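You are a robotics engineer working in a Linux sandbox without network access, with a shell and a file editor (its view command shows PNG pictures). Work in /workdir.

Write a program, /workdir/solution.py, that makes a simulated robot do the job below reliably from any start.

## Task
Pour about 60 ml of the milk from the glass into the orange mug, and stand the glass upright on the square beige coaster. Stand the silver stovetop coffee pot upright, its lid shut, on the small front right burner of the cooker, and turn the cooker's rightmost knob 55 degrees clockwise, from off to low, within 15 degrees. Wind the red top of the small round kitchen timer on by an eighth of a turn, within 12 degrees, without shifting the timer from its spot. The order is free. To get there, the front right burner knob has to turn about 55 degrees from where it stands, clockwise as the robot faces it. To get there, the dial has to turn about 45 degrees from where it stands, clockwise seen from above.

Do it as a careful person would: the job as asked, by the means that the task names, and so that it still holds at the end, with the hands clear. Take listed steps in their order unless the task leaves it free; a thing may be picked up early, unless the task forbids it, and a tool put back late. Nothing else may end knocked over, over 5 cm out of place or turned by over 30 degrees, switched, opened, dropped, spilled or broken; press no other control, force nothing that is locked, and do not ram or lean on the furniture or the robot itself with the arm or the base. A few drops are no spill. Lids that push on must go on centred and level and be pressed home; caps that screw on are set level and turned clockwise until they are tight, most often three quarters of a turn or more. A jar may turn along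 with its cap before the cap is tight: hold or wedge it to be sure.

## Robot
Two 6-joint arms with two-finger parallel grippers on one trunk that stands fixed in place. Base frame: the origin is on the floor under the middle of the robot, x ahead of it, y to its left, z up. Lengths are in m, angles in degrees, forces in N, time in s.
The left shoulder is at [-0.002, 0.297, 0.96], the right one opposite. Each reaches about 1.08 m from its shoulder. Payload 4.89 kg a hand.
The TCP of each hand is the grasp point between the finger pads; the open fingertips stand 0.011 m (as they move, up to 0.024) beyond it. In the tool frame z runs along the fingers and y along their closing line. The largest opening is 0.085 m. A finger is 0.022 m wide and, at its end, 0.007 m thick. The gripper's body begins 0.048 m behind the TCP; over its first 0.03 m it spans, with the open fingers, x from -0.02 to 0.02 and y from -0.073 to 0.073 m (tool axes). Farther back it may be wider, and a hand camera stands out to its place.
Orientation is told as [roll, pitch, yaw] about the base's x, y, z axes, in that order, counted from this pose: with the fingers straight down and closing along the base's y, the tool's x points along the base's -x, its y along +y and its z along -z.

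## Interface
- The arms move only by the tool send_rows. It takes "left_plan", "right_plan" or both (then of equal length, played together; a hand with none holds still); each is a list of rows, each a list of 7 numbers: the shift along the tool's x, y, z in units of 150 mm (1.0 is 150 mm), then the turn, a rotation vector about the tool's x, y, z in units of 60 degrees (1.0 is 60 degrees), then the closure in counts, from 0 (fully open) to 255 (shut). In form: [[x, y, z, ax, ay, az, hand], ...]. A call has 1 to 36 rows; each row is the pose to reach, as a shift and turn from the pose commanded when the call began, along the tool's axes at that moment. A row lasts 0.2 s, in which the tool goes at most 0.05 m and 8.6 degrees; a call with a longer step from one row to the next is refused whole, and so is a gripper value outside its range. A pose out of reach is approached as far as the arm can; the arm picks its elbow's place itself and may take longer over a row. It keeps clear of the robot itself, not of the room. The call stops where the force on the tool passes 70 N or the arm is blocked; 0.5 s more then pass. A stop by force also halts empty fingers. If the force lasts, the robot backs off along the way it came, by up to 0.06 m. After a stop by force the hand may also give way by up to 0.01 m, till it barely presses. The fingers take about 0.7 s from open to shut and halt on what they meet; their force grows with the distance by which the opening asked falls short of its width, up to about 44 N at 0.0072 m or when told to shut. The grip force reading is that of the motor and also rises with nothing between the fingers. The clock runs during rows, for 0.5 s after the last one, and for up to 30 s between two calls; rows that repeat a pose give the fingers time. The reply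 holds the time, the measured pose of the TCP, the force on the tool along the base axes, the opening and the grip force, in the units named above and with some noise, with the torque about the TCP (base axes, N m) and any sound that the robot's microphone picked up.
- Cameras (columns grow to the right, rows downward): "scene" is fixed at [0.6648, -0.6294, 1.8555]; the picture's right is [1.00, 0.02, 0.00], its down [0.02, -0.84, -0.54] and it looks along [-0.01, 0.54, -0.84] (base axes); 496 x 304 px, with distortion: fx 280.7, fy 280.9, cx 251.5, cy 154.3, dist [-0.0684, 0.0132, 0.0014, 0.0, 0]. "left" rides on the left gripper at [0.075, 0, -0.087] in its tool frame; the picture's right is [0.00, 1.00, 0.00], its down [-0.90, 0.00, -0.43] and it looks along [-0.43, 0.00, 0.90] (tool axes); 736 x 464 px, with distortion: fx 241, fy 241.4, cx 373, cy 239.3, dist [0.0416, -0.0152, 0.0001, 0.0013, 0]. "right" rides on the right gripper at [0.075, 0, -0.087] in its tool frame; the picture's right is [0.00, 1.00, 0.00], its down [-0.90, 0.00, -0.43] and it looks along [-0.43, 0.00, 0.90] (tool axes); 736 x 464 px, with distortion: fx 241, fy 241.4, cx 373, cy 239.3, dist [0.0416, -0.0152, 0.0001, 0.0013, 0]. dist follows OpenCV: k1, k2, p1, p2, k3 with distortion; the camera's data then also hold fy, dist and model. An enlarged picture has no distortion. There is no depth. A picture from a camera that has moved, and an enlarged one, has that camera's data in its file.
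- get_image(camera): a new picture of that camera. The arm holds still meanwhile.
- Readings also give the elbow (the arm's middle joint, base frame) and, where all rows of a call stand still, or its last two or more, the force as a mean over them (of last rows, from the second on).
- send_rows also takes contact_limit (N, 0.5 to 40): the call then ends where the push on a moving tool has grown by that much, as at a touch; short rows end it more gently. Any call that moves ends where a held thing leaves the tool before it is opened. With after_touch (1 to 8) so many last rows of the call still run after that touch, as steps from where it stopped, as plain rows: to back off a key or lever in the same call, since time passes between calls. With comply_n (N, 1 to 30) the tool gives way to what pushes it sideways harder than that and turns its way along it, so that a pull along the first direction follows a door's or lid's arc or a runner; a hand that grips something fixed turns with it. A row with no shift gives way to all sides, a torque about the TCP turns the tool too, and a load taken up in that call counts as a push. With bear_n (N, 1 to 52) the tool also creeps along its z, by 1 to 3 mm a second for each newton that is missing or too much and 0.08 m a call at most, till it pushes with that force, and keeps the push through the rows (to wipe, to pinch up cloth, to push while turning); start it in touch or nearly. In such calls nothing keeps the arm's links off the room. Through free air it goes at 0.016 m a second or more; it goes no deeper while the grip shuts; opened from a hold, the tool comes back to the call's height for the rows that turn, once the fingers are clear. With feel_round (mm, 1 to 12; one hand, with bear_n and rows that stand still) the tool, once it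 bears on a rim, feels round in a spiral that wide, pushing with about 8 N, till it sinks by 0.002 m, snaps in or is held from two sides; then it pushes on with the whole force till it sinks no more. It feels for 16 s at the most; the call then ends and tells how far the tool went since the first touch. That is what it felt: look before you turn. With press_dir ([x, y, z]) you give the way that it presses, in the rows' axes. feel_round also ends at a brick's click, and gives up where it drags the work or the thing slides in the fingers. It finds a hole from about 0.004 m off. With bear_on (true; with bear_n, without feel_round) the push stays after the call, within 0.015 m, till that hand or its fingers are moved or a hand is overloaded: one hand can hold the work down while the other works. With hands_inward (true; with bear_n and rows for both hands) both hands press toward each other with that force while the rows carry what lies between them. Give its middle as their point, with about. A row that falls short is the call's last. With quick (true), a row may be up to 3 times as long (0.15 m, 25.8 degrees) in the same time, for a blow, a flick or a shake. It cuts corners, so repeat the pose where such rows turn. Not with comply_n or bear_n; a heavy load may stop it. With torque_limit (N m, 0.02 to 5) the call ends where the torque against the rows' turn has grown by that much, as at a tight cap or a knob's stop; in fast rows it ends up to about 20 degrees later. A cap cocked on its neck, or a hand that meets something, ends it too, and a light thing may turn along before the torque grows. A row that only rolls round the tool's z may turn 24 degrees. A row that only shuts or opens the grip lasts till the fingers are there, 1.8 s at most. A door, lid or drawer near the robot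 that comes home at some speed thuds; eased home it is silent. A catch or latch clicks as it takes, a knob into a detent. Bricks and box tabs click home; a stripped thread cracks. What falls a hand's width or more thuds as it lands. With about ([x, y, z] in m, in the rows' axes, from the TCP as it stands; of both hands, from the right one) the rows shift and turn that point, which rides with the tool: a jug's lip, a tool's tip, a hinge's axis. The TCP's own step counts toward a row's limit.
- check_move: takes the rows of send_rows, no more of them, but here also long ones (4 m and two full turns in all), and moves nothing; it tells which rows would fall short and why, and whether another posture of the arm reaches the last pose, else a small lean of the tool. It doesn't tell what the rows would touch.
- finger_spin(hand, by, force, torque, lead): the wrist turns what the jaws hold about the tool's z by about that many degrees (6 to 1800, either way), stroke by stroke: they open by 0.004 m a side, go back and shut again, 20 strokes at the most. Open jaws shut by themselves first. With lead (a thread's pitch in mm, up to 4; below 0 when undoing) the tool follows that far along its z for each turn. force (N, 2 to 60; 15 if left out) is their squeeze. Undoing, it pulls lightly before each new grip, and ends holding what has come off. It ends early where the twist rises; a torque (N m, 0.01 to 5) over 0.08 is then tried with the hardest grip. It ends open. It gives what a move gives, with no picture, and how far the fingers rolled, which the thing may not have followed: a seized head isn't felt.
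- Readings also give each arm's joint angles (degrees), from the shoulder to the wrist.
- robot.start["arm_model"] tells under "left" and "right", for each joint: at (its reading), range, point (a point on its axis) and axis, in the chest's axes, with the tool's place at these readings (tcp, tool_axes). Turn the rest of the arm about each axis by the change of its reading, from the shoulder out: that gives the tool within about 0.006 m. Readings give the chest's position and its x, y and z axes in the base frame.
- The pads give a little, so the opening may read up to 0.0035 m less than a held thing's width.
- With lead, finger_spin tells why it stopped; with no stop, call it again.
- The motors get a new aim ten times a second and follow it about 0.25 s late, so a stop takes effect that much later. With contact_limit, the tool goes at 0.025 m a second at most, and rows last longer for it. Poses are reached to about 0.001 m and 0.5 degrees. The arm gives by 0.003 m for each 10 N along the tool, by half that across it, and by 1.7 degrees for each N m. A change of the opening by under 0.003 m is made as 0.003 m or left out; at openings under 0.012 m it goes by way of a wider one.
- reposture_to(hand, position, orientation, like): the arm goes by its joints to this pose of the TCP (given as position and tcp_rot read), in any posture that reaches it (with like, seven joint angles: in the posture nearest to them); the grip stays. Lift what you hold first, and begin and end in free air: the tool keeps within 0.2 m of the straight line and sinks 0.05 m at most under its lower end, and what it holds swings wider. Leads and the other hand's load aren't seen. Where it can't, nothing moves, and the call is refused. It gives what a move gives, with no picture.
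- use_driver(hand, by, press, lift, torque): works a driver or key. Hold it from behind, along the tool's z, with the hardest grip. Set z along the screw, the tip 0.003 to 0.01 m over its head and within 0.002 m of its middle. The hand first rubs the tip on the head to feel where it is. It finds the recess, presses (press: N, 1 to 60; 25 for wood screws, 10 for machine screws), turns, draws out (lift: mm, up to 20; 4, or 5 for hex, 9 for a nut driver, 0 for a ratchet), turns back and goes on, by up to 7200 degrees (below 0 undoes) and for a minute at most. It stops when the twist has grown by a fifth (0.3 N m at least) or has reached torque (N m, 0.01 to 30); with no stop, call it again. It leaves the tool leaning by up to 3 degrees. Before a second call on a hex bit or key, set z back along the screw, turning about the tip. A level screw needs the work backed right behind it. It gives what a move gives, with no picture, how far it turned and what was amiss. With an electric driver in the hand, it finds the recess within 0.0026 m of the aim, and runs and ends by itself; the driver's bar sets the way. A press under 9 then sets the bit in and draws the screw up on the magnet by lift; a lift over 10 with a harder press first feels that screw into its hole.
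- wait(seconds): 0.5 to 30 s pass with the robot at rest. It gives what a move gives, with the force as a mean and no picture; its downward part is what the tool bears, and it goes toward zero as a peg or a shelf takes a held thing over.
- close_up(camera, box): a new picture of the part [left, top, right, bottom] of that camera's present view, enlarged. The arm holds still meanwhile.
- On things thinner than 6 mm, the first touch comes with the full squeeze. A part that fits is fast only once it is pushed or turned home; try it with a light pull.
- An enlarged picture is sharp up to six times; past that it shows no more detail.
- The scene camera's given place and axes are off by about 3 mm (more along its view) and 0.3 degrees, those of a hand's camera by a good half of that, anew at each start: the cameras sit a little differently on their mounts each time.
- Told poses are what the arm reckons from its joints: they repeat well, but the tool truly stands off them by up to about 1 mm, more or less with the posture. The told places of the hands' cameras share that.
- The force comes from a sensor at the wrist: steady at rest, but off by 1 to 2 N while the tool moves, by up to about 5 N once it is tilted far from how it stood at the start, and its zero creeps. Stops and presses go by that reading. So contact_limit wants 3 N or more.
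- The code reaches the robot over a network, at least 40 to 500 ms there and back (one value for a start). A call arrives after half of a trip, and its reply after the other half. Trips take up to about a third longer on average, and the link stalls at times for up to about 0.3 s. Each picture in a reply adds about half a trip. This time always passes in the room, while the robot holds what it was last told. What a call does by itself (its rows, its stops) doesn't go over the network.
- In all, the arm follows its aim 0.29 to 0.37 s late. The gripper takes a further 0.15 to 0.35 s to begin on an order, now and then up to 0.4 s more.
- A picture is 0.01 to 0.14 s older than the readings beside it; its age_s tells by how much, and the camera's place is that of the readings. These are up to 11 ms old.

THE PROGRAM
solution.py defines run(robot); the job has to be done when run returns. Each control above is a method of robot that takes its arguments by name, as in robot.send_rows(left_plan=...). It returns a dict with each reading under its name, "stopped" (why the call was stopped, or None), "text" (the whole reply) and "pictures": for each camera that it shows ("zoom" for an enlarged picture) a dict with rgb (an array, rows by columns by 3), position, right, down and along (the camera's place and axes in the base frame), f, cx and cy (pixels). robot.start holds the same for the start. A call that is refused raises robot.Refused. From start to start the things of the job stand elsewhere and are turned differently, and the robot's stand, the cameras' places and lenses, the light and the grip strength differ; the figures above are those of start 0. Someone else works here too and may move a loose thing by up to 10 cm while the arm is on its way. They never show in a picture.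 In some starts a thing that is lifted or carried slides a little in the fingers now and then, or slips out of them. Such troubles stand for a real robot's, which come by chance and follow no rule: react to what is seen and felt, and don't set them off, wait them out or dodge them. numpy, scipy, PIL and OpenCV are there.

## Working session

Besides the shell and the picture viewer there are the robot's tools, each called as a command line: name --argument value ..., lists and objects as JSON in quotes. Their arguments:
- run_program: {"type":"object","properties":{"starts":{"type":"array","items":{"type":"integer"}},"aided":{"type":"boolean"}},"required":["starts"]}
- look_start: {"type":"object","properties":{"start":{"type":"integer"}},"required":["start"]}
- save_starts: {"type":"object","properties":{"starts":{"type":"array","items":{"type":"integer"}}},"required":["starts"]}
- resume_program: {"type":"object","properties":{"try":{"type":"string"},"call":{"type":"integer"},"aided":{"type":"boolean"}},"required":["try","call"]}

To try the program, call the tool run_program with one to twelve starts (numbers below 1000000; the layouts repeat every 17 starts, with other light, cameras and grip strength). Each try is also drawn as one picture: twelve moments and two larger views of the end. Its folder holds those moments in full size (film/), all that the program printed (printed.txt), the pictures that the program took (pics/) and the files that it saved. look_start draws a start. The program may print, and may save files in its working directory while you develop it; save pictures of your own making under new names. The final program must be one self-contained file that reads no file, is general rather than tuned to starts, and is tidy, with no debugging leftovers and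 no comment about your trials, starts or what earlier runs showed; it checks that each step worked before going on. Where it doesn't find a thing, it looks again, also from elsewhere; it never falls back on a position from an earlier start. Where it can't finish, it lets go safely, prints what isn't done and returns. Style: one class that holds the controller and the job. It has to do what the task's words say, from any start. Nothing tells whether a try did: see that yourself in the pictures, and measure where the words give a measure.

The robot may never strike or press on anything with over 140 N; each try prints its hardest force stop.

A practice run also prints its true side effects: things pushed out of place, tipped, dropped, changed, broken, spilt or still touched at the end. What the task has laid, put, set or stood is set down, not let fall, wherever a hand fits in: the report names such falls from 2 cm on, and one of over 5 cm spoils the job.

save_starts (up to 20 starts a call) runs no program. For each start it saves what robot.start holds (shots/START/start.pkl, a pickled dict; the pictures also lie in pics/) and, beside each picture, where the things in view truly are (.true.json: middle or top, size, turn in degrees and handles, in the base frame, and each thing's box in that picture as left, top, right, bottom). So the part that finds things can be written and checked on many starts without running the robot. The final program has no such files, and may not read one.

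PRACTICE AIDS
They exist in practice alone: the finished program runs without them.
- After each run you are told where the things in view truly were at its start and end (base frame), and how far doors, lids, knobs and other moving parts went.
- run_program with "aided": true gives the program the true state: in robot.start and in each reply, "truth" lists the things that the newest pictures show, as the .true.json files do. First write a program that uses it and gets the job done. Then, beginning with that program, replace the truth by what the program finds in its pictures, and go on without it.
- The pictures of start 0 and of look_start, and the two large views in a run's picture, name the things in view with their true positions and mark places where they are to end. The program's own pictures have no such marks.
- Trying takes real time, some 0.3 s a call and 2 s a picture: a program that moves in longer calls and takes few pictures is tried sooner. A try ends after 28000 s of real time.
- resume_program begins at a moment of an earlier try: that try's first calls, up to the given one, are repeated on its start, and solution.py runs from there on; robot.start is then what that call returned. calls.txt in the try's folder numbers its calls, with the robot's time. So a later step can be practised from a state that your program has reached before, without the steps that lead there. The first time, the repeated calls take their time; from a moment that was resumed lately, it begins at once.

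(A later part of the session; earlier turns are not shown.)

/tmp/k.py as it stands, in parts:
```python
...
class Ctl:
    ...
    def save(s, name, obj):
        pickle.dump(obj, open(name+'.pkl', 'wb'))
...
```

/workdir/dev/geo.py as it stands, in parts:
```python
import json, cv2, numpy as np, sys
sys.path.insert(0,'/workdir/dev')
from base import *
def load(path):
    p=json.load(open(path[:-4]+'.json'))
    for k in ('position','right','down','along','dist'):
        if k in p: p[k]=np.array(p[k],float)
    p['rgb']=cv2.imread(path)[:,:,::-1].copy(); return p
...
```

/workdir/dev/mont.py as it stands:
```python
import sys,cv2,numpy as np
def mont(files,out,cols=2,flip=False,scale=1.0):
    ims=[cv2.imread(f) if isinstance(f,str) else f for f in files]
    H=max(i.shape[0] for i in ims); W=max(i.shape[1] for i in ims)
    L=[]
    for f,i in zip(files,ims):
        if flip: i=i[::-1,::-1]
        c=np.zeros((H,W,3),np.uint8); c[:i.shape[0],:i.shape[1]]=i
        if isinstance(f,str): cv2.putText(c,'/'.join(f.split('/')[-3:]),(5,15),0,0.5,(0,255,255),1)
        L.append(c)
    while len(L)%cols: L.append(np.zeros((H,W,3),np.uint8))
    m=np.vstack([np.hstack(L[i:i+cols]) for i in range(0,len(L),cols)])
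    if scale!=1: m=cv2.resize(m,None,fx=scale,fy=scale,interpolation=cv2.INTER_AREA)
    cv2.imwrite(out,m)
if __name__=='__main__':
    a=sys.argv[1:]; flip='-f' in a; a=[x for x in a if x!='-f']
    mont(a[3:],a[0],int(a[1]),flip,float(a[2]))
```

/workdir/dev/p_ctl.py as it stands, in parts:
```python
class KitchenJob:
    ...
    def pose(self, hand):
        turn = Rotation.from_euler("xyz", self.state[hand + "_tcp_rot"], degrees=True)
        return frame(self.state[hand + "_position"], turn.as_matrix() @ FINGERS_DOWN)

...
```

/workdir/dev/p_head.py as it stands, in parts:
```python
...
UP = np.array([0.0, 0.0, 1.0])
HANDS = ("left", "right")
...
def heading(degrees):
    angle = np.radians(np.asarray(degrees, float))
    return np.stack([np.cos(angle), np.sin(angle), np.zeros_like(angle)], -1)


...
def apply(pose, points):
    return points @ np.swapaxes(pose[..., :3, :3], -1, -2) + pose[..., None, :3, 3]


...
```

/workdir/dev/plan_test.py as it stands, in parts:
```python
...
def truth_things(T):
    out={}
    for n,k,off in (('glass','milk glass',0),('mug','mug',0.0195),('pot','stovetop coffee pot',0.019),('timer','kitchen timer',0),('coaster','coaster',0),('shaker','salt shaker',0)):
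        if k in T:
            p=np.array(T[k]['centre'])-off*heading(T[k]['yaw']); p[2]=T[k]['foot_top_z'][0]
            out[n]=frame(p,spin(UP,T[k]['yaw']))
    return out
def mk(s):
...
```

View /tmp/m.png

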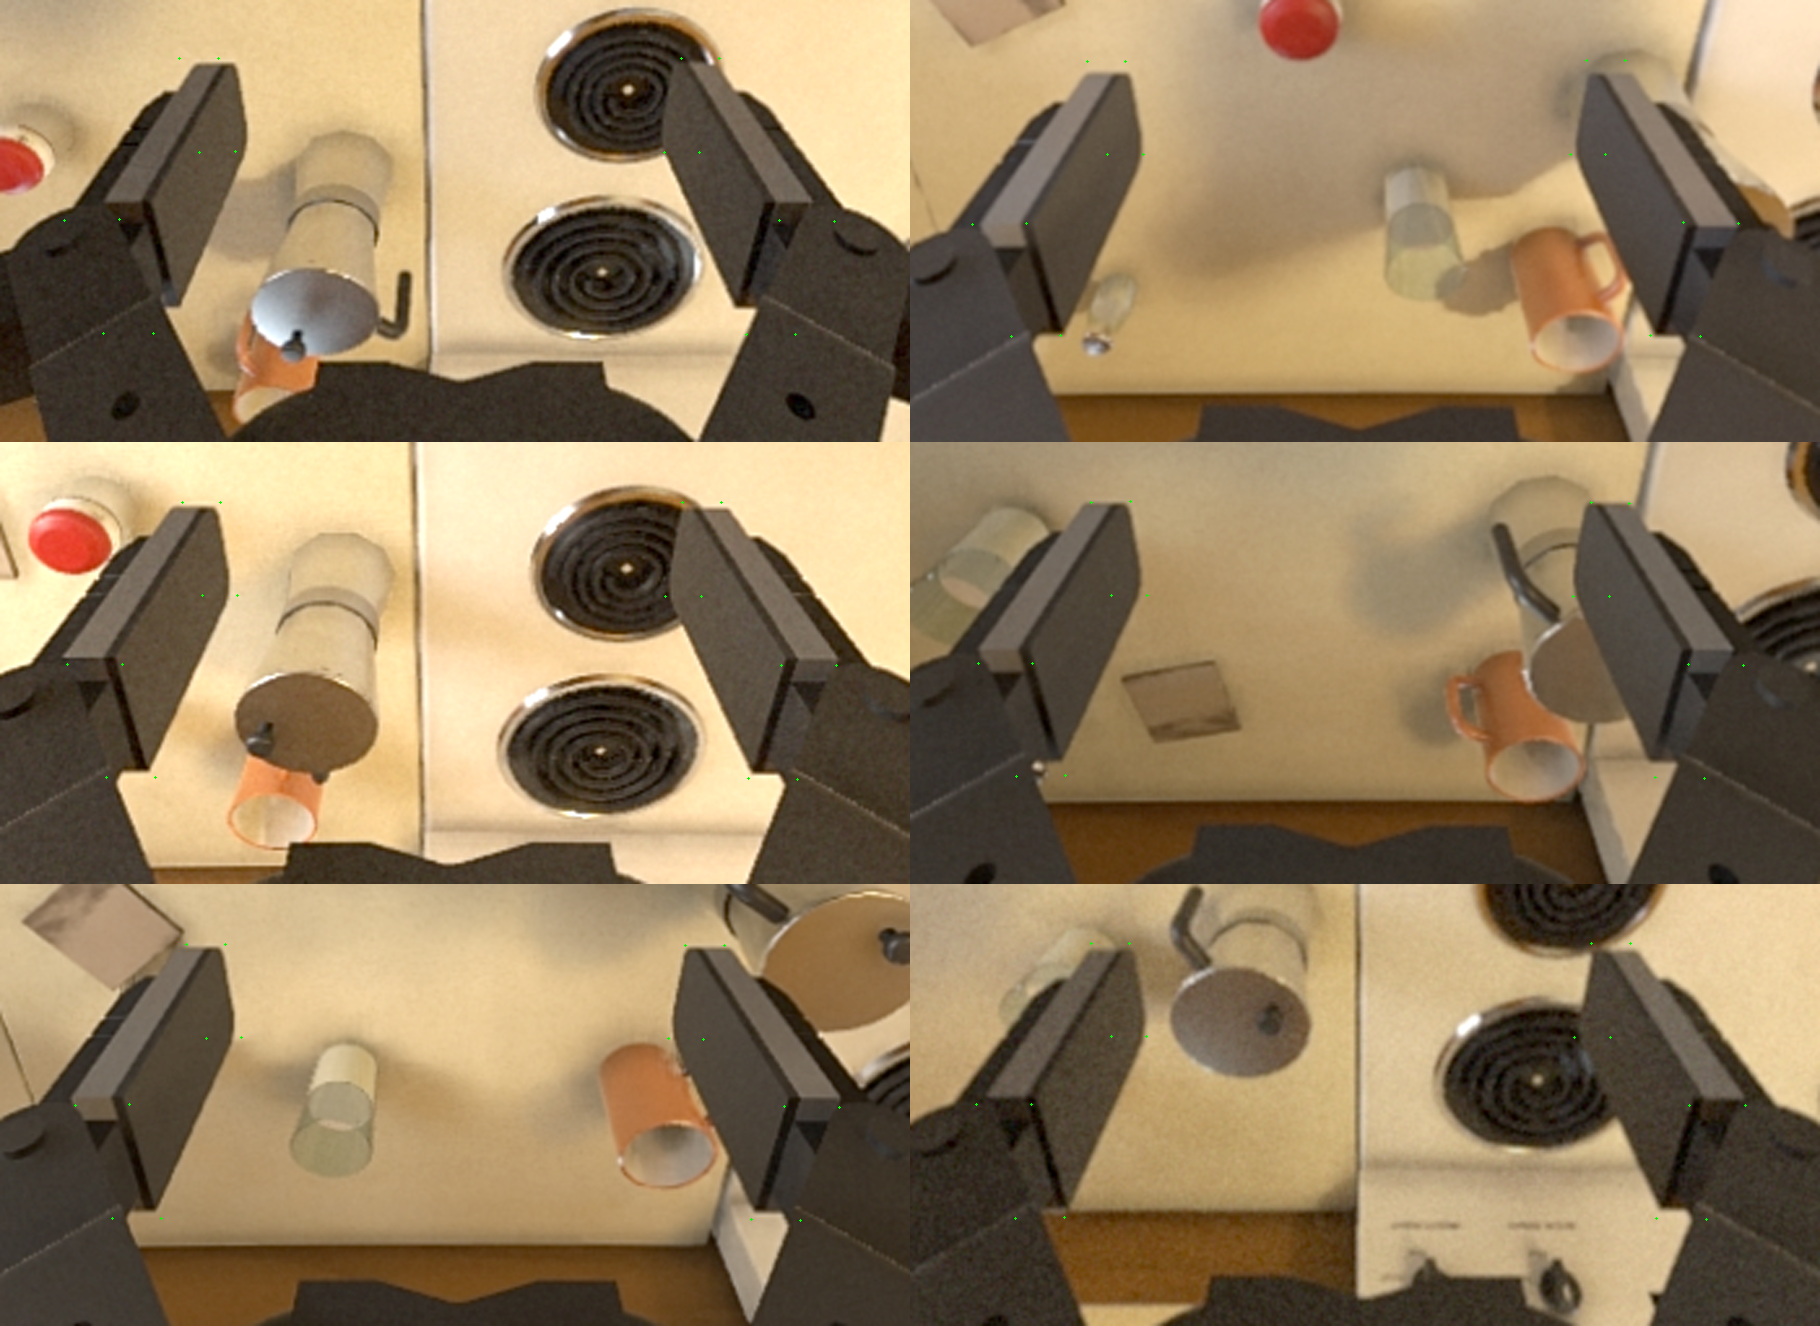

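```bash
cd /workdir; cat > /tmp/t4.py <<'E'
import sys,pickle; sys.path.insert(0,'dev')
from geo import load
exec(open('dev/plan_test.py').read().split("if __name__")[0])
np.set_printoptions(precision=4,suppress=True,linewidth=200)
for s in (1,5,10):
    d=pickle.load(open(f'runs/006_start{s}/truth.pkl','rb'))['state']
    j=mk(s); j.state=d
    for h,f in (('left','002_left'),('left','003_zoom'),('right','004_right'),('right','009_zoom')):
        p=load(f'runs/006_start{s}/pics/{f}.png'); T=j.pose(h)
        print(s,f,apply(np.linalg.inv(T),p['position'][None]),T[:3,:3].T@p['along'],T[:3,:3].T@p['right'],p['f'],p['cx'],p['cy'])
# aligned mean of the start pictures
ims=[]
for s in range(17):
    for h in HANDS:
        p=pickle.load(open(f'shots/{s}/start.pkl','rb'))['pictures'][h]
        K=np.array([[p['f'],0,p['cx']],[0,p['fy'],p['cy']],[0,0,1]]); K2=np.array([[964,0,700],[0,964,0],[0,0,1.]])
        m=cv2.initUndistortRectifyMap(K,p['dist'],None,K2,(1401,800),cv2.CV_32FC1)
        g=cv2.remap(p['rgb'],*m,cv2.INTER_CUBIC).astype(np.float32).mean(2); ims.append(g/np.percentile(g,75))
        if s<4: print(p['f'],p['fy'],p['cx'],p['cy'],p['dist'])
ims=np.array(ims); np.save('/tmp/ims.npy',ims.astype(np.float16))
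m=np.median(ims,0); cv2.imwrite('/tmp/m.png',np.clip(m**0.6*255,0,255).astype(np.uint8))
E
python3 /tmp/t4.py
```

```text
1 002_left [[ 0.0749  0.0003 -0.0865]] [-0.4315  0.      0.9021] [-0.  1. -0.] 241.0 373.0 239.3
1 003_zoom [[ 0.0749  0.0003 -0.0865]] [-0.4313 -0.0002  0.9022] [-0.0002  1.      0.0001] 416.9 675.0 376.9
1 004_right [[ 0.0758  0.0009 -0.0869]] [-0.4319  0.0001  0.9019] [-0.0006  1.     -0.0004] 241.0 373.0 239.3
1 009_zoom [[ 0.0758  0.0009 -0.0869]] [-0.432   0.0001  0.902 ] [-0.0007  1.     -0.0005] 1471.3 -103.9 444.1
5 002_left [[ 0.0752  0.0001 -0.0872]] [-0.4321 -0.0006  0.9018] [0.0003 1.     0.0008] 241.0 373.0 239.3
5 003_zoom [[ 0.0753  0.0001 -0.0873]] [-0.4326 -0.0005  0.9016] [0.0002 1.     0.0007] 428.7 663.4 374.5
5 004_right [[ 0.0757  0.0001 -0.0873]] [-0.4317 -0.0013  0.902 ] [0.0005 1.     0.0015] 241.0 373.0 239.3
5 009_zoom [[ 0.0756  0.0001 -0.0872]] [-0.4316 -0.0014  0.9021] [0.0005 1.     0.0016] 1382.6 964.5 524.5
10 002_left [[ 0.0756  0.0003 -0.0872]] [-0.4307 -0.0013  0.9025] [0.0012 1.     0.002 ] 241.0 373.0 239.3
10 003_zoom [[ 0.0756  0.0003 -0.0872]] [-0.4311 -0.0014  0.9023] [0.0013 1.     0.0023] 375.0 515.5 383.7
10 004_right [[ 0.0758 -0.0002 -0.0875]] [-0.4302 -0.0007  0.9027] [0.0008 1.     0.0012] 241.0 373.0 239.3
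10 009_zoom [[ 0.0758 -0.0002 -0.0875]] [-0.43   -0.0007  0.9029] [0.0007 1.     0.0013] 1449.0 329.2 444.4
241.0 241.4 373.0 239.3 [ 0.0416 -0.0152  0.0001  0.0013  0.    ]
241.0 241.4 373.0 239.3 [ 0.0416 -0.0152  0.0001  0.0013  0.    ]
241.0 241.4 373.0 239.3 [ 0.0416 -0.0152  0.0001  0.0013  0.    ]
241.0 241.4 373.0 239.3 [ 0.0416 -0.0152  0.0001  0.0013  0.    ]
241.0 241.4 373.0 239.3 [ 0.0416 -0.0152  0.0001  0.0013  0.    ]
241.0 241.4 373.0 239.3 [ 0.0416 -0.0152  0.0001  0.0013  0.    ]
241.0 241.4 373.0 239.3 [ 0.0416 -0.0152  0.0001  0.0013  0.    ]
241.0 241.4 373.0 239.3 [ 0.0416 -0.0152  0.0001  0.0013  0.    ]
```

View /tmp/m.png

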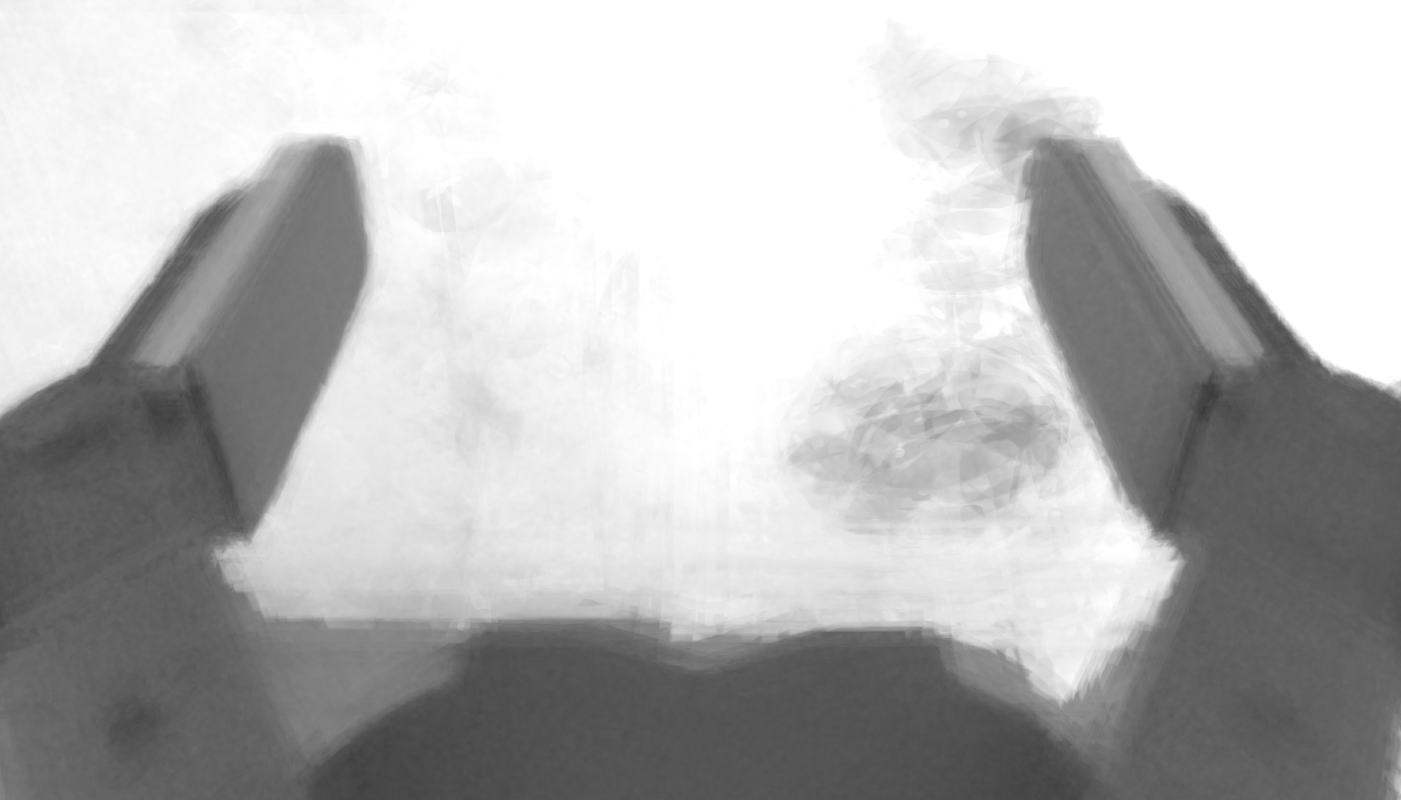

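```bash
cd /workdir; cat > dev/p_eye.py <<'E'


def prepare(picture, offset):
    """A picture as a pinhole view, with the camera's place put right, and with a field of its edges."""
    lens = np.array([[picture["f"], 0, picture["cx"]], [0, picture.get("fy", picture["f"]), picture["cy"]], [0, 0, 1]])
    axes = np.array([picture["right"], picture["down"], picture["along"]], float)
    rgb = np.ascontiguousarray(picture["rgb"], np.uint8)
    if "dist" in picture:
        rgb = cv2.undistort(rgb, lens, np.asarray(picture["dist"], float))
    red, green, blue = np.moveaxis(np.log(cv2.GaussianBlur(rgb.astype(np.float32), (0, 0), 0.9) + 10), -1, 0)
    shades = np.dstack([(red + green + blue) / 3, red - green, (green - blue) / 2])
    down, across = np.gradient(shades, axis=(0, 1))
    power = (across ** 2 + down ** 2).sum(-1)
    edges = np.dstack([(across ** 2 - down ** 2).sum(-1), 2 * (across * down).sum(-1)])
    edges /= (power + 8 * np.median(power) + 1e-5)[..., None]
    return {"eye": picture["position"] + offset @ axes, "axes": axes, "lens": lens, "shades": shades, "edges": {0: edges}}


def project(view, points):
    local = (points - view["eye"]) @ (view["lens"] @ view["axes"]).T
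    return local[..., :2] / np.maximum(local[..., 2:], 1e-3)


def sample(image, pixels):
    """The image's values at the pixels; zero outside it."""
    flat = np.clip(pixels, -9, 4000).reshape(-1, 2).astype(np.float32)
    padded = np.pad(flat, ((0, -len(flat) % 1024), (0, 0))).reshape(-1, 1024, 2)
    values = cv2.remap(image, padded, None, cv2.INTER_LINEAR).reshape(-1, *image.shape[2:])
    return values[:len(flat)].reshape(pixels.shape[:-1] + image.shape[2:])


def edge_match(view, starts, ends, slack):
    """How well short strokes in space lie along edges of the view, on average; slack is in metres."""
    depth = max(np.median((starts[..., 0, :] - view["eye"]) @ view["axes"][2]), 0.05)
    blur = int(np.clip(round(0.6 * slack * view["lens"][0, 0] / depth), 1, 12))
    if blur not in view["edges"]:
        view["edges"][blur] = cv2.GaussianBlur(view["edges"][0], (0, 0), blur) * np.float32(np.hypot(1, blur / 3))
    first, last = project(view, starts), project(view, ends)
    field = sample(view["edges"][blur], (first + last) / 2)
    across, down = np.moveaxis(last - first, -1, 0)
    match = field[..., 0] * (down ** 2 - across ** 2) - 2 * field[..., 1] * across * down
    return (match / (across ** 2 + down ** 2 + 1e-9)).mean(-1)


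def strokes(corners, count):
    """Lines between pairs of corners, each cut into short strokes."""
    points = np.linspace(corners[..., 0, :], corners[..., 1, :], count + 1, axis=-2)
    shape = points.shape[:-3] + (-1, 3)
    return points[..., :-1, :].reshape(shape), points[..., 1:, :].reshape(shape)


def best_of(score, guess, reach, step, finest):
    """Grid search that narrows down on the best score: the values found, and their score."""
    guess, reach, step = np.array(guess, float), np.array(reach, float), np.array(step, float)
    while True:
        counts = np.round(reach / step)
        grid = np.stack(np.meshgrid(*[np.arange(-n, n + 1) for n in counts], indexing="ij"), -1)
        grid = guess + grid.reshape(-1, len(guess)) * step
        scores = np.concatenate([score(part, step[0]) for part in np.array_split(grid, len(grid) // 3000 + 1)])
        guess = grid[scores.argmax()]
        if step[0] <= finest:
            return guess, float(scores.max())
        reach, step = np.minimum(reach, step), step / 2.5
E
cat > /tmp/t5.py <<'E'
import sys,pickle; sys.path.insert(0,'dev')
exec(open('dev/plan_test.py').read().split("if __name__")[0]); exec(open('dev/p_eye.py').read())
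np.set_printoptions(precision=4,suppress=True,linewidth=200)
A=np.array([[0,1,0],[-.9021,0,-.4315],[-.4315,0,.9021]]); C=np.array([0.0753,0,-0.087])
def bp(du,v,ax,val):
    d=np.array([du/964,v/964,1])@A; return C+d*(val-C[ax])/d[ax]
E=np.array([[bp(348,138,0,0.009),bp(410,138,0,0.009)],[bp(339,150,1,0.04255),bp(329,250,1,0.04255)],[bp(336,290,1,0.04255),bp(441,520,1,0.04255)],[bp(495,205,0,0.007),bp(604,352,0,0.007)],[bp(110,632,0,0.0195),bp(225,632,0,0.0195)],[bp(10,668,0,0.0175),bp(95,636,0,0.0195)]])
print(E)
V=[]
for s in range(17):
    j=mk(s); j.state=j.robot.start
    for h in HANDS:
        V.append((prepare(j.state['pictures'][h],np.zeros(3)),j.pose(h)))
def fit(E,v,T,g=np.zeros(3),reach=0.006,step=0.0015):
    a,b=strokes(apply(T,np.r_[E,E*[1,-1,1]]),8)
    return best_of(lambda o,sl:edge_match(v,a-(o@v['axes'])[:,None],b-(o@v['axes'])[:,None],sl),g,[reach]*3,[step]*3,0.0002)
for it in range(3):
    R=[fit(E,*x) for x in V]; O=np.array([r[0] for r in R]); 
    # offset of the true camera from the nominal mount
    M=np.array([(apply(np.linalg.inv(T),(v['eye']+o@v['axes'])[None])[0]-C)@A.T for o,(v,T) in zip(O,V)])
    print(it,'mean',O.mean(0)*1000,'sd',O.std(0)*1000,M.mean(0)*1000,'score',np.round([r[1] for r in R],2))
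    for k in range(len(E)):
        def sc(P,sl):
            out=0
            for o,(v,T) in zip(O,V):
                e=np.repeat(E[k][None],len(P),0)
                n=np.cross(E[k][1]-E[k][0],E[k].mean(0)-C); n/=np.linalg.norm(n)
                if k in (1,2): n=n*[1,0,1]
                e=e+P[:,:,None]*n
                e=np.stack([e,e*[1,-1,1]],1)
                a,b=strokes(apply(T,e.reshape(-1,2,3)).reshape(e.shape)-o@v['axes'],8); out=out+edge_match(v,a,b,sl)
            sc.n=n
            return out/len(V)
        p,s=best_of(sc,[0,0],[0.0015]*2,[0.0005]*2,0.0001); E[k]+=p[:,None]*sc.n; print('  ',k,p*1000,round(s,2))
print(repr(np.round(E,4))); print(O*1000)
E
time python3 /tmp/t5.py
```

```text
[[[ 0.009   0.0427  0.0124]
  [ 0.009   0.0503  0.0124]]

 [[ 0.0061  0.0425  0.014 ]
  [-0.0077  0.0425  0.0115]]

 [[-0.0105  0.0425  0.0073]
  [-0.0101  0.0425 -0.0247]]

 [[ 0.007   0.0563  0.0018]
  [ 0.007   0.0562 -0.0202]]

 [[ 0.0195  0.0062 -0.0532]
  [ 0.0195  0.0127 -0.0532]]

 [[ 0.0175  0.0006 -0.054 ]
  [ 0.0195  0.0054 -0.0534]]]
0 mean [ 0.186  -0.3152 -0.3508] sd [1.306  1.2032 1.86  ] [ 0.1307 -0.1177 -0.2405] score [0.84 0.78 0.86 0.82 0.71 0.79 0.67 0.92 0.79 0.8  0.76 0.82 0.84 0.84 0.85 0.83 0.81 0.87 0.82 0.78 0.78 0.87 0.85 0.82 0.87 0.85 0.79 0.71 0.87 0.78 0.79 0.86 0.84 0.83]
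   0 [ 0.  -0.3] 0.66
   1 [2.06 2.06] 0.8
   2 [1.5 0.3] 0.87
   3 [-0.18 -0.12] 0.95
   4 [0.   0.08] 0.9
   5 [ 0.2  -0.12] 0.89
1 mean [ 0.1902 -0.2732 -0.2654] sd [1.3078 1.1859 1.8748] [ 0.1349 -0.0758 -0.155 ] score [0.86 0.81 0.9  0.86 0.73 0.82 0.71 0.94 0.82 0.83 0.8  0.84 0.85 0.87 0.89 0.87 0.82 0.9  0.85 0.82 0.82 0.89 0.87 0.86 0.9  0.88 0.82 0.75 0.9  0.8  0.82 0.89 0.87 0.85]
   0 [-0.08  0.  ] 0.67
   1 [2.06 0.84] 0.84
   2 [-0.2  -0.08] 0.87
   3 [ 0.   -0.08] 0.95
   4 [0. 0.] 0.9
   5 [0. 0.] 0.89
2 mean [ 0.2005 -0.2506 -0.2513] sd [1.307  1.1867 1.8677] [ 0.1451 -0.0533 -0.1408] score [0.86 0.82 0.9  0.87 0.73 0.83 0.72 0.94 0.82 0.84 0.81 0.85 0.85 0.88 0.9  0.88 0.81 0.91 0.85 0.83 0.83 0.9  0.88 0.87 0.91 0.89 0.83 0.76 0.91 0.8  0.83 0.9  0.87 0.86]
   0 [0. 0.] 0.67
   1 [ 2.06 -1.  ] 0.86
   2 [ 0.   -0.16] 0.87
   3 [-0.08  0.  ] 0.95
   4 [0. 0.] 0.9
   5 [0. 0.] 0.89
array([[[ 0.0089,  0.0427,  0.0123],
        [ 0.0088,  0.0503,  0.0122]],

       [[ 0.0065,  0.0426,  0.0118],
        [-0.0075,  0.0426,  0.0109]],

       [[-0.0099,  0.0426,  0.0073],
        [-0.0101,  0.0426, -0.0247]],

       [[ 0.0068,  0.0561,  0.0018],
        [ 0.0069,  0.0561, -0.0202]],

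       [[ 0.0195,  0.0062, -0.0532],
        [ 0.0195,  0.0127, -0.0532]],

       [[ 0.0176,  0.0005, -0.0538],
        [ 0.0194,  0.0054, -0.0535]]])
[[-1.044 -0.696 -5.1  ]
 [ 2.64  -1.74  -0.48 ]
 [ 1.86   0.456  0.552]
 [-0.504 -0.84   0.264]
 [ 0.996 -0.144  0.612]
 [ 2.64  -0.144 -0.9  ]
 [-0.504  0.144  0.384]
 [-0.744 -1.404 -1.548]
 [-1.14   0.456 -0.204]
 [ 0.9   -3.264 -0.924]
 [ 0.096  0.6    0.504]
 [ 0.6    1.044  0.444]
 [ 0.336 -0.144 -3.648]
 [ 0.6   -0.996 -0.156]
 [ 0.24   0.66   1.704]
 [ 1.956 -1.5   -0.144]
 [ 0.456  1.26  -1.98 ]
 [-1.74  -1.044 -0.444]
 [-0.804  0.264  0.168]
 [-2.1   -0.9    3.144]
 [-0.696  1.26   2.16 ]
 [ 0.144  0.9    2.136]
 [ 0.096 -0.168  0.972]
 [-0.456 -2.004 -0.648]
 [-0.6    1.5   -3.264]
 [ 0.9   -1.26  -0.516]
 [ 1.5    2.544  0.948]
 [-0.756 -0.6    1.044]
 [ 3.24  -1.596 -0.6  ]
 [ 1.26  -1.236 -4.236]
 [-0.504  0.24   1.38 ]
 [ 1.044 -1.044  1.716]
 [-0.9    1.236  1.332]
 [-2.196 -0.36  -3.216]]
real	0m3.364s
user	0m2.955s
sys	0m0.661s
```

```bash
cd /workdir; cat > dev/t_common.py <<'E'
import sys,pickle; sys.path.insert(0,'/workdir/dev')
from geo import load
from mont import mont
exec(open('/workdir/dev/plan_test.py').read().split("if __name__")[0]); exec(open('/workdir/dev/p_eye.py').read())
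np.set_printoptions(precision=4,suppress=True,linewidth=200)
HAND_EDGES = np.array([[[0.0089, 0.0427, 0.0123], [0.0088, 0.0503, 0.0122]], [[0.0065, 0.0426, 0.0118], [-0.0075, 0.0426, 0.0109]],
    [[-0.0099, 0.0426, 0.0073], [-0.0101, 0.0426, -0.0247]], [[0.0068, 0.0561, 0.0018], [0.0069, 0.0561, -0.0202]],
    [[0.0195, 0.0062, -0.0532], [0.0195, 0.0127, -0.0532]], [[0.0176, 0.0005, -0.0538], [0.0194, 0.0054, -0.0535]]])
def calib(s,h,folder=None):
    j=mk(s%17); j.state=j.robot.start
    v=prepare(load(f'{folder}/pics/000_{h}.png') if folder else j.state['pictures'][h],np.zeros(3))
    a,b=strokes(apply(j.pose(h),np.r_[HAND_EDGES,HAND_EDGES*[1,-1,1]]),8)
    return best_of(lambda o,sl:edge_match(v,a-(o@v['axes'])[:,None],b-(o@v['axes'])[:,None],sl),np.zeros(3),[0.0075]*3,[0.0015]*3,0.0002)[0]
E
cat > /tmp/t6.py <<'E'
exec(open('dev/t_common.py').read())
rs=np.arange(0.01,0.06,0.0005); zs=np.arange(-0.005,0.165,0.0005)
R,Z=np.meshgrid(rs,zs); out=[]
for name,f in (('glass','009'),('mug','010'),('pot','011'),('timer','012')):
    acc=np.zeros((3,)+R.shape)
    for s in range(1,13):
        T=truth_things(pickle.load(open(f'runs/006_start{s}/truth.pkl','rb'))['truth'])
        v=prepare(load(f'runs/006_start{s}/pics/{f}_zoom.png'),calib(s,'right',f'runs/006_start{s}')); c=T[name][:3,3]
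        e=v['eye']-c; az=np.degrees(np.arctan2(e[1],e[0]))
        for k,base in enumerate((0,180)):
            ring=heading(az+base+np.linspace(-80,80,25)); P=c+R[...,None,None]*ring+Z[...,None,None]*UP
            acc[k]+=edge_match(v,P[...,:-1,:],P[...,1:,:],0)/12
        al=np.degrees(np.arccos(R/np.hypot(*e[:2])))
        P=np.stack([c+R[...,None]*heading(az+sg*al)+Z[...,None]*UP for sg in (1,-1)],-2)
        acc[2]+=edge_match(v,P,P+UP*0.002,0)/12
    from scipy.ndimage import maximum_filter
    for k in range(2):
        m=(acc[k]==maximum_filter(acc[k],7))&(acc[k]>0.4)
        print(name,'near far'.split()[k],[(round(z*1000,1),round(r*1000,1),round(a,2)) for z,r,a in zip(Z[m].tolist(),R[m].tolist(),acc[k][m].tolist())])
    print(name,'wall',[(int(round(zs[i]*1000)),round(float(rs[acc[2][i].argmax()])*1000,1),round(float(acc[2][i].max()),2)) for i in range(10,len(zs),14) if acc[2][i].max()>0.3])
    out+= [np.clip(a[::-1]*300,0,255).astype(np.uint8) for a in acc]
cv2.imwrite('/tmp/m.png',cv2.resize(np.hstack(out),None,fx=1.5,fy=1.5))
E
time python3 /tmp/t6.py
```

```text
glass near [(-0.0, 26.5, 0.48), (6.0, 25.0, 0.47), (7.5, 27.5, 0.48)]
glass far []
glass wall [(0, 27.5, 0.51), (7, 27.5, 0.56), (14, 28.0, 0.53), (21, 28.5, 0.53), (28, 28.5, 0.52), (35, 29.5, 0.51), (42, 29.5, 0.55), (49, 30.0, 0.5), (56, 30.5, 0.45), (63, 30.5, 0.41), (70, 31.0, 0.39), (77, 31.5, 0.41), (84, 31.5, 0.43), (91, 32.0, 0.48), (98, 32.5, 0.49)]
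mug near [(0.5, 38.0, 0.53), (95.0, 38.0, 0.52)]
mug far [(95.5, 37.5, 0.67)]
mug wall [(7, 38.0, 0.43), (14, 38.0, 0.42), (21, 37.5, 0.42), (28, 39.0, 0.43), (35, 37.5, 0.47), (42, 38.0, 0.4), (49, 38.0, 0.37), (56, 38.5, 0.4), (63, 38.5, 0.4), (70, 38.5, 0.43), (77, 39.0, 0.42), (84, 38.5, 0.47), (91, 39.5, 0.62), (98, 37.0, 0.46)]
pot near [(1.0, 48.0, 0.5), (56.5, 13.0, 0.41), (61.0, 18.0, 0.42), (80.0, 36.0, 0.64), (83.0, 40.0, 0.63), (155.0, 49.0, 0.69)]
pot far [(157.5, 47.5, 0.45)]
pot wall [(49, 40.5, 0.34), (56, 39.0, 0.41), (63, 39.5, 0.46), (70, 39.5, 0.52), (77, 39.5, 0.52), (91, 38.5, 0.3), (98, 39.5, 0.31), (147, 48.5, 0.36), (154, 49.0, 0.47)]
timer near [(2.0, 31.0, 0.52), (34.5, 31.0, 0.49), (49.5, 30.5, 0.72), (59.5, 28.5, 0.55)]
timer far [(55.5, 29.0, 0.75), (71.0, 18.0, 0.42)]
timer wall [(0, 31.5, 0.45), (7, 31.0, 0.43), (14, 30.0, 0.46), (21, 30.0, 0.54), (28, 30.5, 0.59), (35, 30.0, 0.74), (42, 30.0, 0.8), (49, 30.0, 0.88), (56, 29.5, 0.84), (63, 28.5, 0.69), (70, 27.0, 0.4)]
real	0m14.194s
user	0m13.534s
sys	0m0.995s
```

View /tmp/m.png

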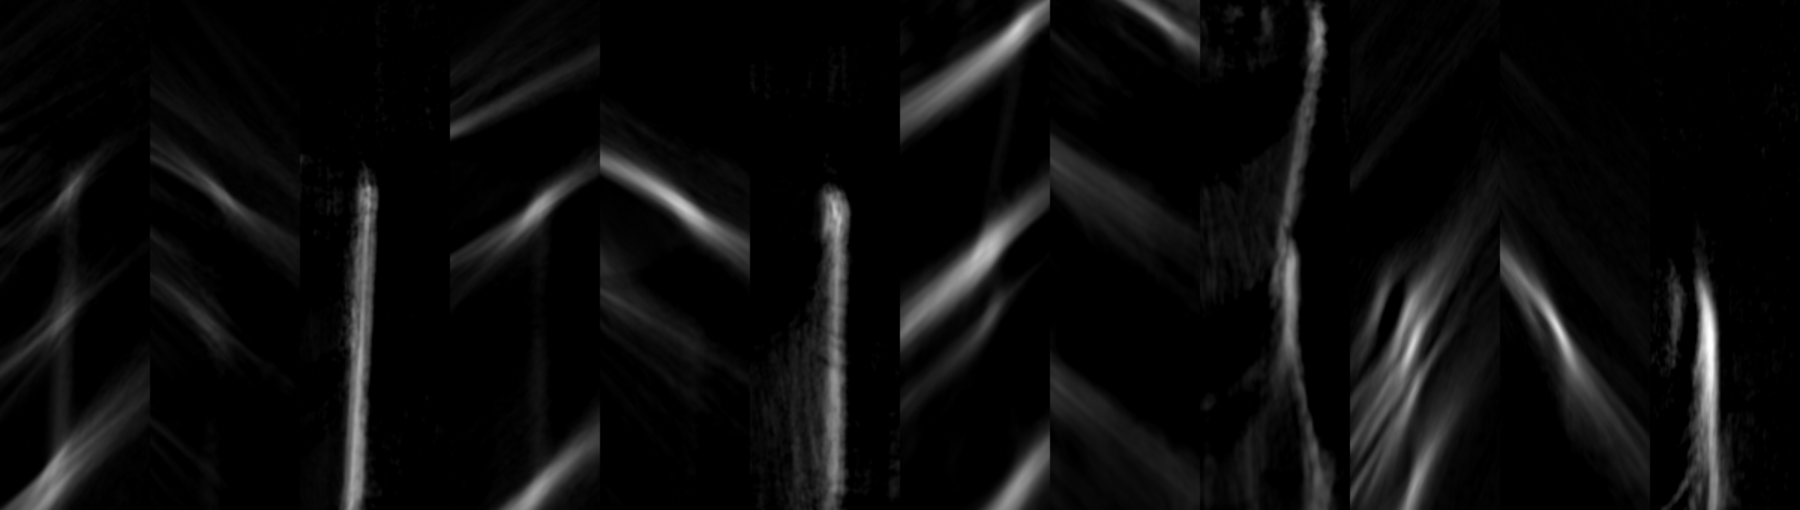

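```bash
cd /workdir; python3 dev/mont.py /tmp/m.png 2 1 runs/005_start0/pics/028_zoom.png runs/005_start0/pics/012_left.png runs/005_start0/pics/024_left.png runs/005_start0/pics/038_left.png runs/005_start0/pics/042_zoom.png runs/005_start0/pics/054_zoom.png; grep -n -A1 -E "^(pre|at|shut|lifted|over|down|open|back) " runs/005_start0/printed.txt | head -24 | cut -c1-260
```

```text
5:pre t 17.6 None [0.6304, 0.002, 0.9927] err [-0.9  0.6 -1.4] F [-0.1, -0.6, -1.1] None M [0.12, -0.21, 0.1] gap 0.0851 0.0 []
6-snap left pre 17.6
--
8:at t 24.2 None [0.7484, 0.0101, 0.9761] err [-1.4  0.2 -1.3] F [-0.7, -0.3, -1.0] None M [0.09, -0.19, 0.06] gap 0.0851 0.1 []
9-     {'name': 'stovetop coffee pot', 'centre': [0.757, 0.025, 0.985], 'yaw': 54.0, 'tilt': 0, 'foot_top_z': [0.91, 1.061]}
--
11:shut t 28.9 None [0.7482, 0.01, 0.9764] err [-1.6  0.1 -1. ] F [0.0, -0.1, -0.4] [-0.51, -0.29, -0.88] M [0.14, -0.12, 0.16] gap 0.0815 43.5 []
12-     {'name': 'stovetop coffee pot', 'centre': [0.758, 0.025, 0.985], 'yaw': 54.0, 'tilt': 0, 'foot_top_z': [0.91, 1.061]}
--
15:lifted t 32.4 None [0.7481, 0.0099, 1.0062] err [-1.7 -0.  -1.2] F [-0.1, 0.2, -7.8] [-0.24, 0.1, -7.83] M [0.1, -0.31, 0.02] gap 0.0815 42.7 []
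16-     {'name': 'stovetop coffee pot', 'centre': [0.758, 0.025, 1.015], 'yaw': 54.0, 'tilt': 0, 'foot_top_z': [0.939, 1.09]}
--
19:over t 43.7 None [0.648, 0.281, 1.0199] err [-0.8 -0.  -0.5] F [0.0, -0.8, -7.2] None M [0.11, -0.24, 0.12] gap 0.0815 42.4 []
20-     {'name': 'stovetop coffee pot', 'centre': [0.654, 0.298, 1.028], 'yaw': 64.0, 'tilt': 0, 'foot_top_z': [0.953, 1.104]}
--
22:down t 46.9 stopped in row 9 (left hand): the force on the tool changed by as much as was asked; the commanded pose now lies on the row's line, as far along as the tool got [0.6479, 0.2814, 0.9947] err [0. 0. 0.] F [0.0, -0.4, -4.9] None M [0.04, -0.17, 0.0
23-     {'name': 'stovetop coffee pot', 'centre': [0.654, 0.298, 1.003], 'yaw': 64.0, 'tilt': 0, 'foot_top_z': [0.928, 1.079]}
--
25:open t 49.8 None [0.6482, 0.2806, 0.995] err [ 0.3 -0.8  0.3] F [-0.1, 0.5, -0.8] [-0.12, 0.21, -2.18] M [0.1, -0.15, -0.06] gap 0.0851 0.2 []
26-     {'name': 'stovetop coffee pot', 'centre': [0.654, 0.298, 1.003], 'yaw': 64.0, 'tilt': 0, 'foot_top_z': [0.928, 1.079]}
27:back t 51.8 None [0.5662, 0.2595, 1.0065] err [-0.4 -0.1 -0.2] F [-0.1, -1.0, -1.2] None M [0.13, -0.23, 0.14] gap 0.0851 0.0 []
28-     {'name': 'stovetop coffee pot', 'centre': [0.654, 0.298, 1.003], 'yaw': 64.0, 'tilt': 0, 'foot_top_z': [0.928, 1.079]}
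--
46:at t 89.2 None [0.9585, -0.2634, 0.9561] err [-1.5  1.6  0.1] F [0.2, 3.7, -3.6] None M [0.09, -0.49, -0.32] gap 0.0851 0.1 []
```

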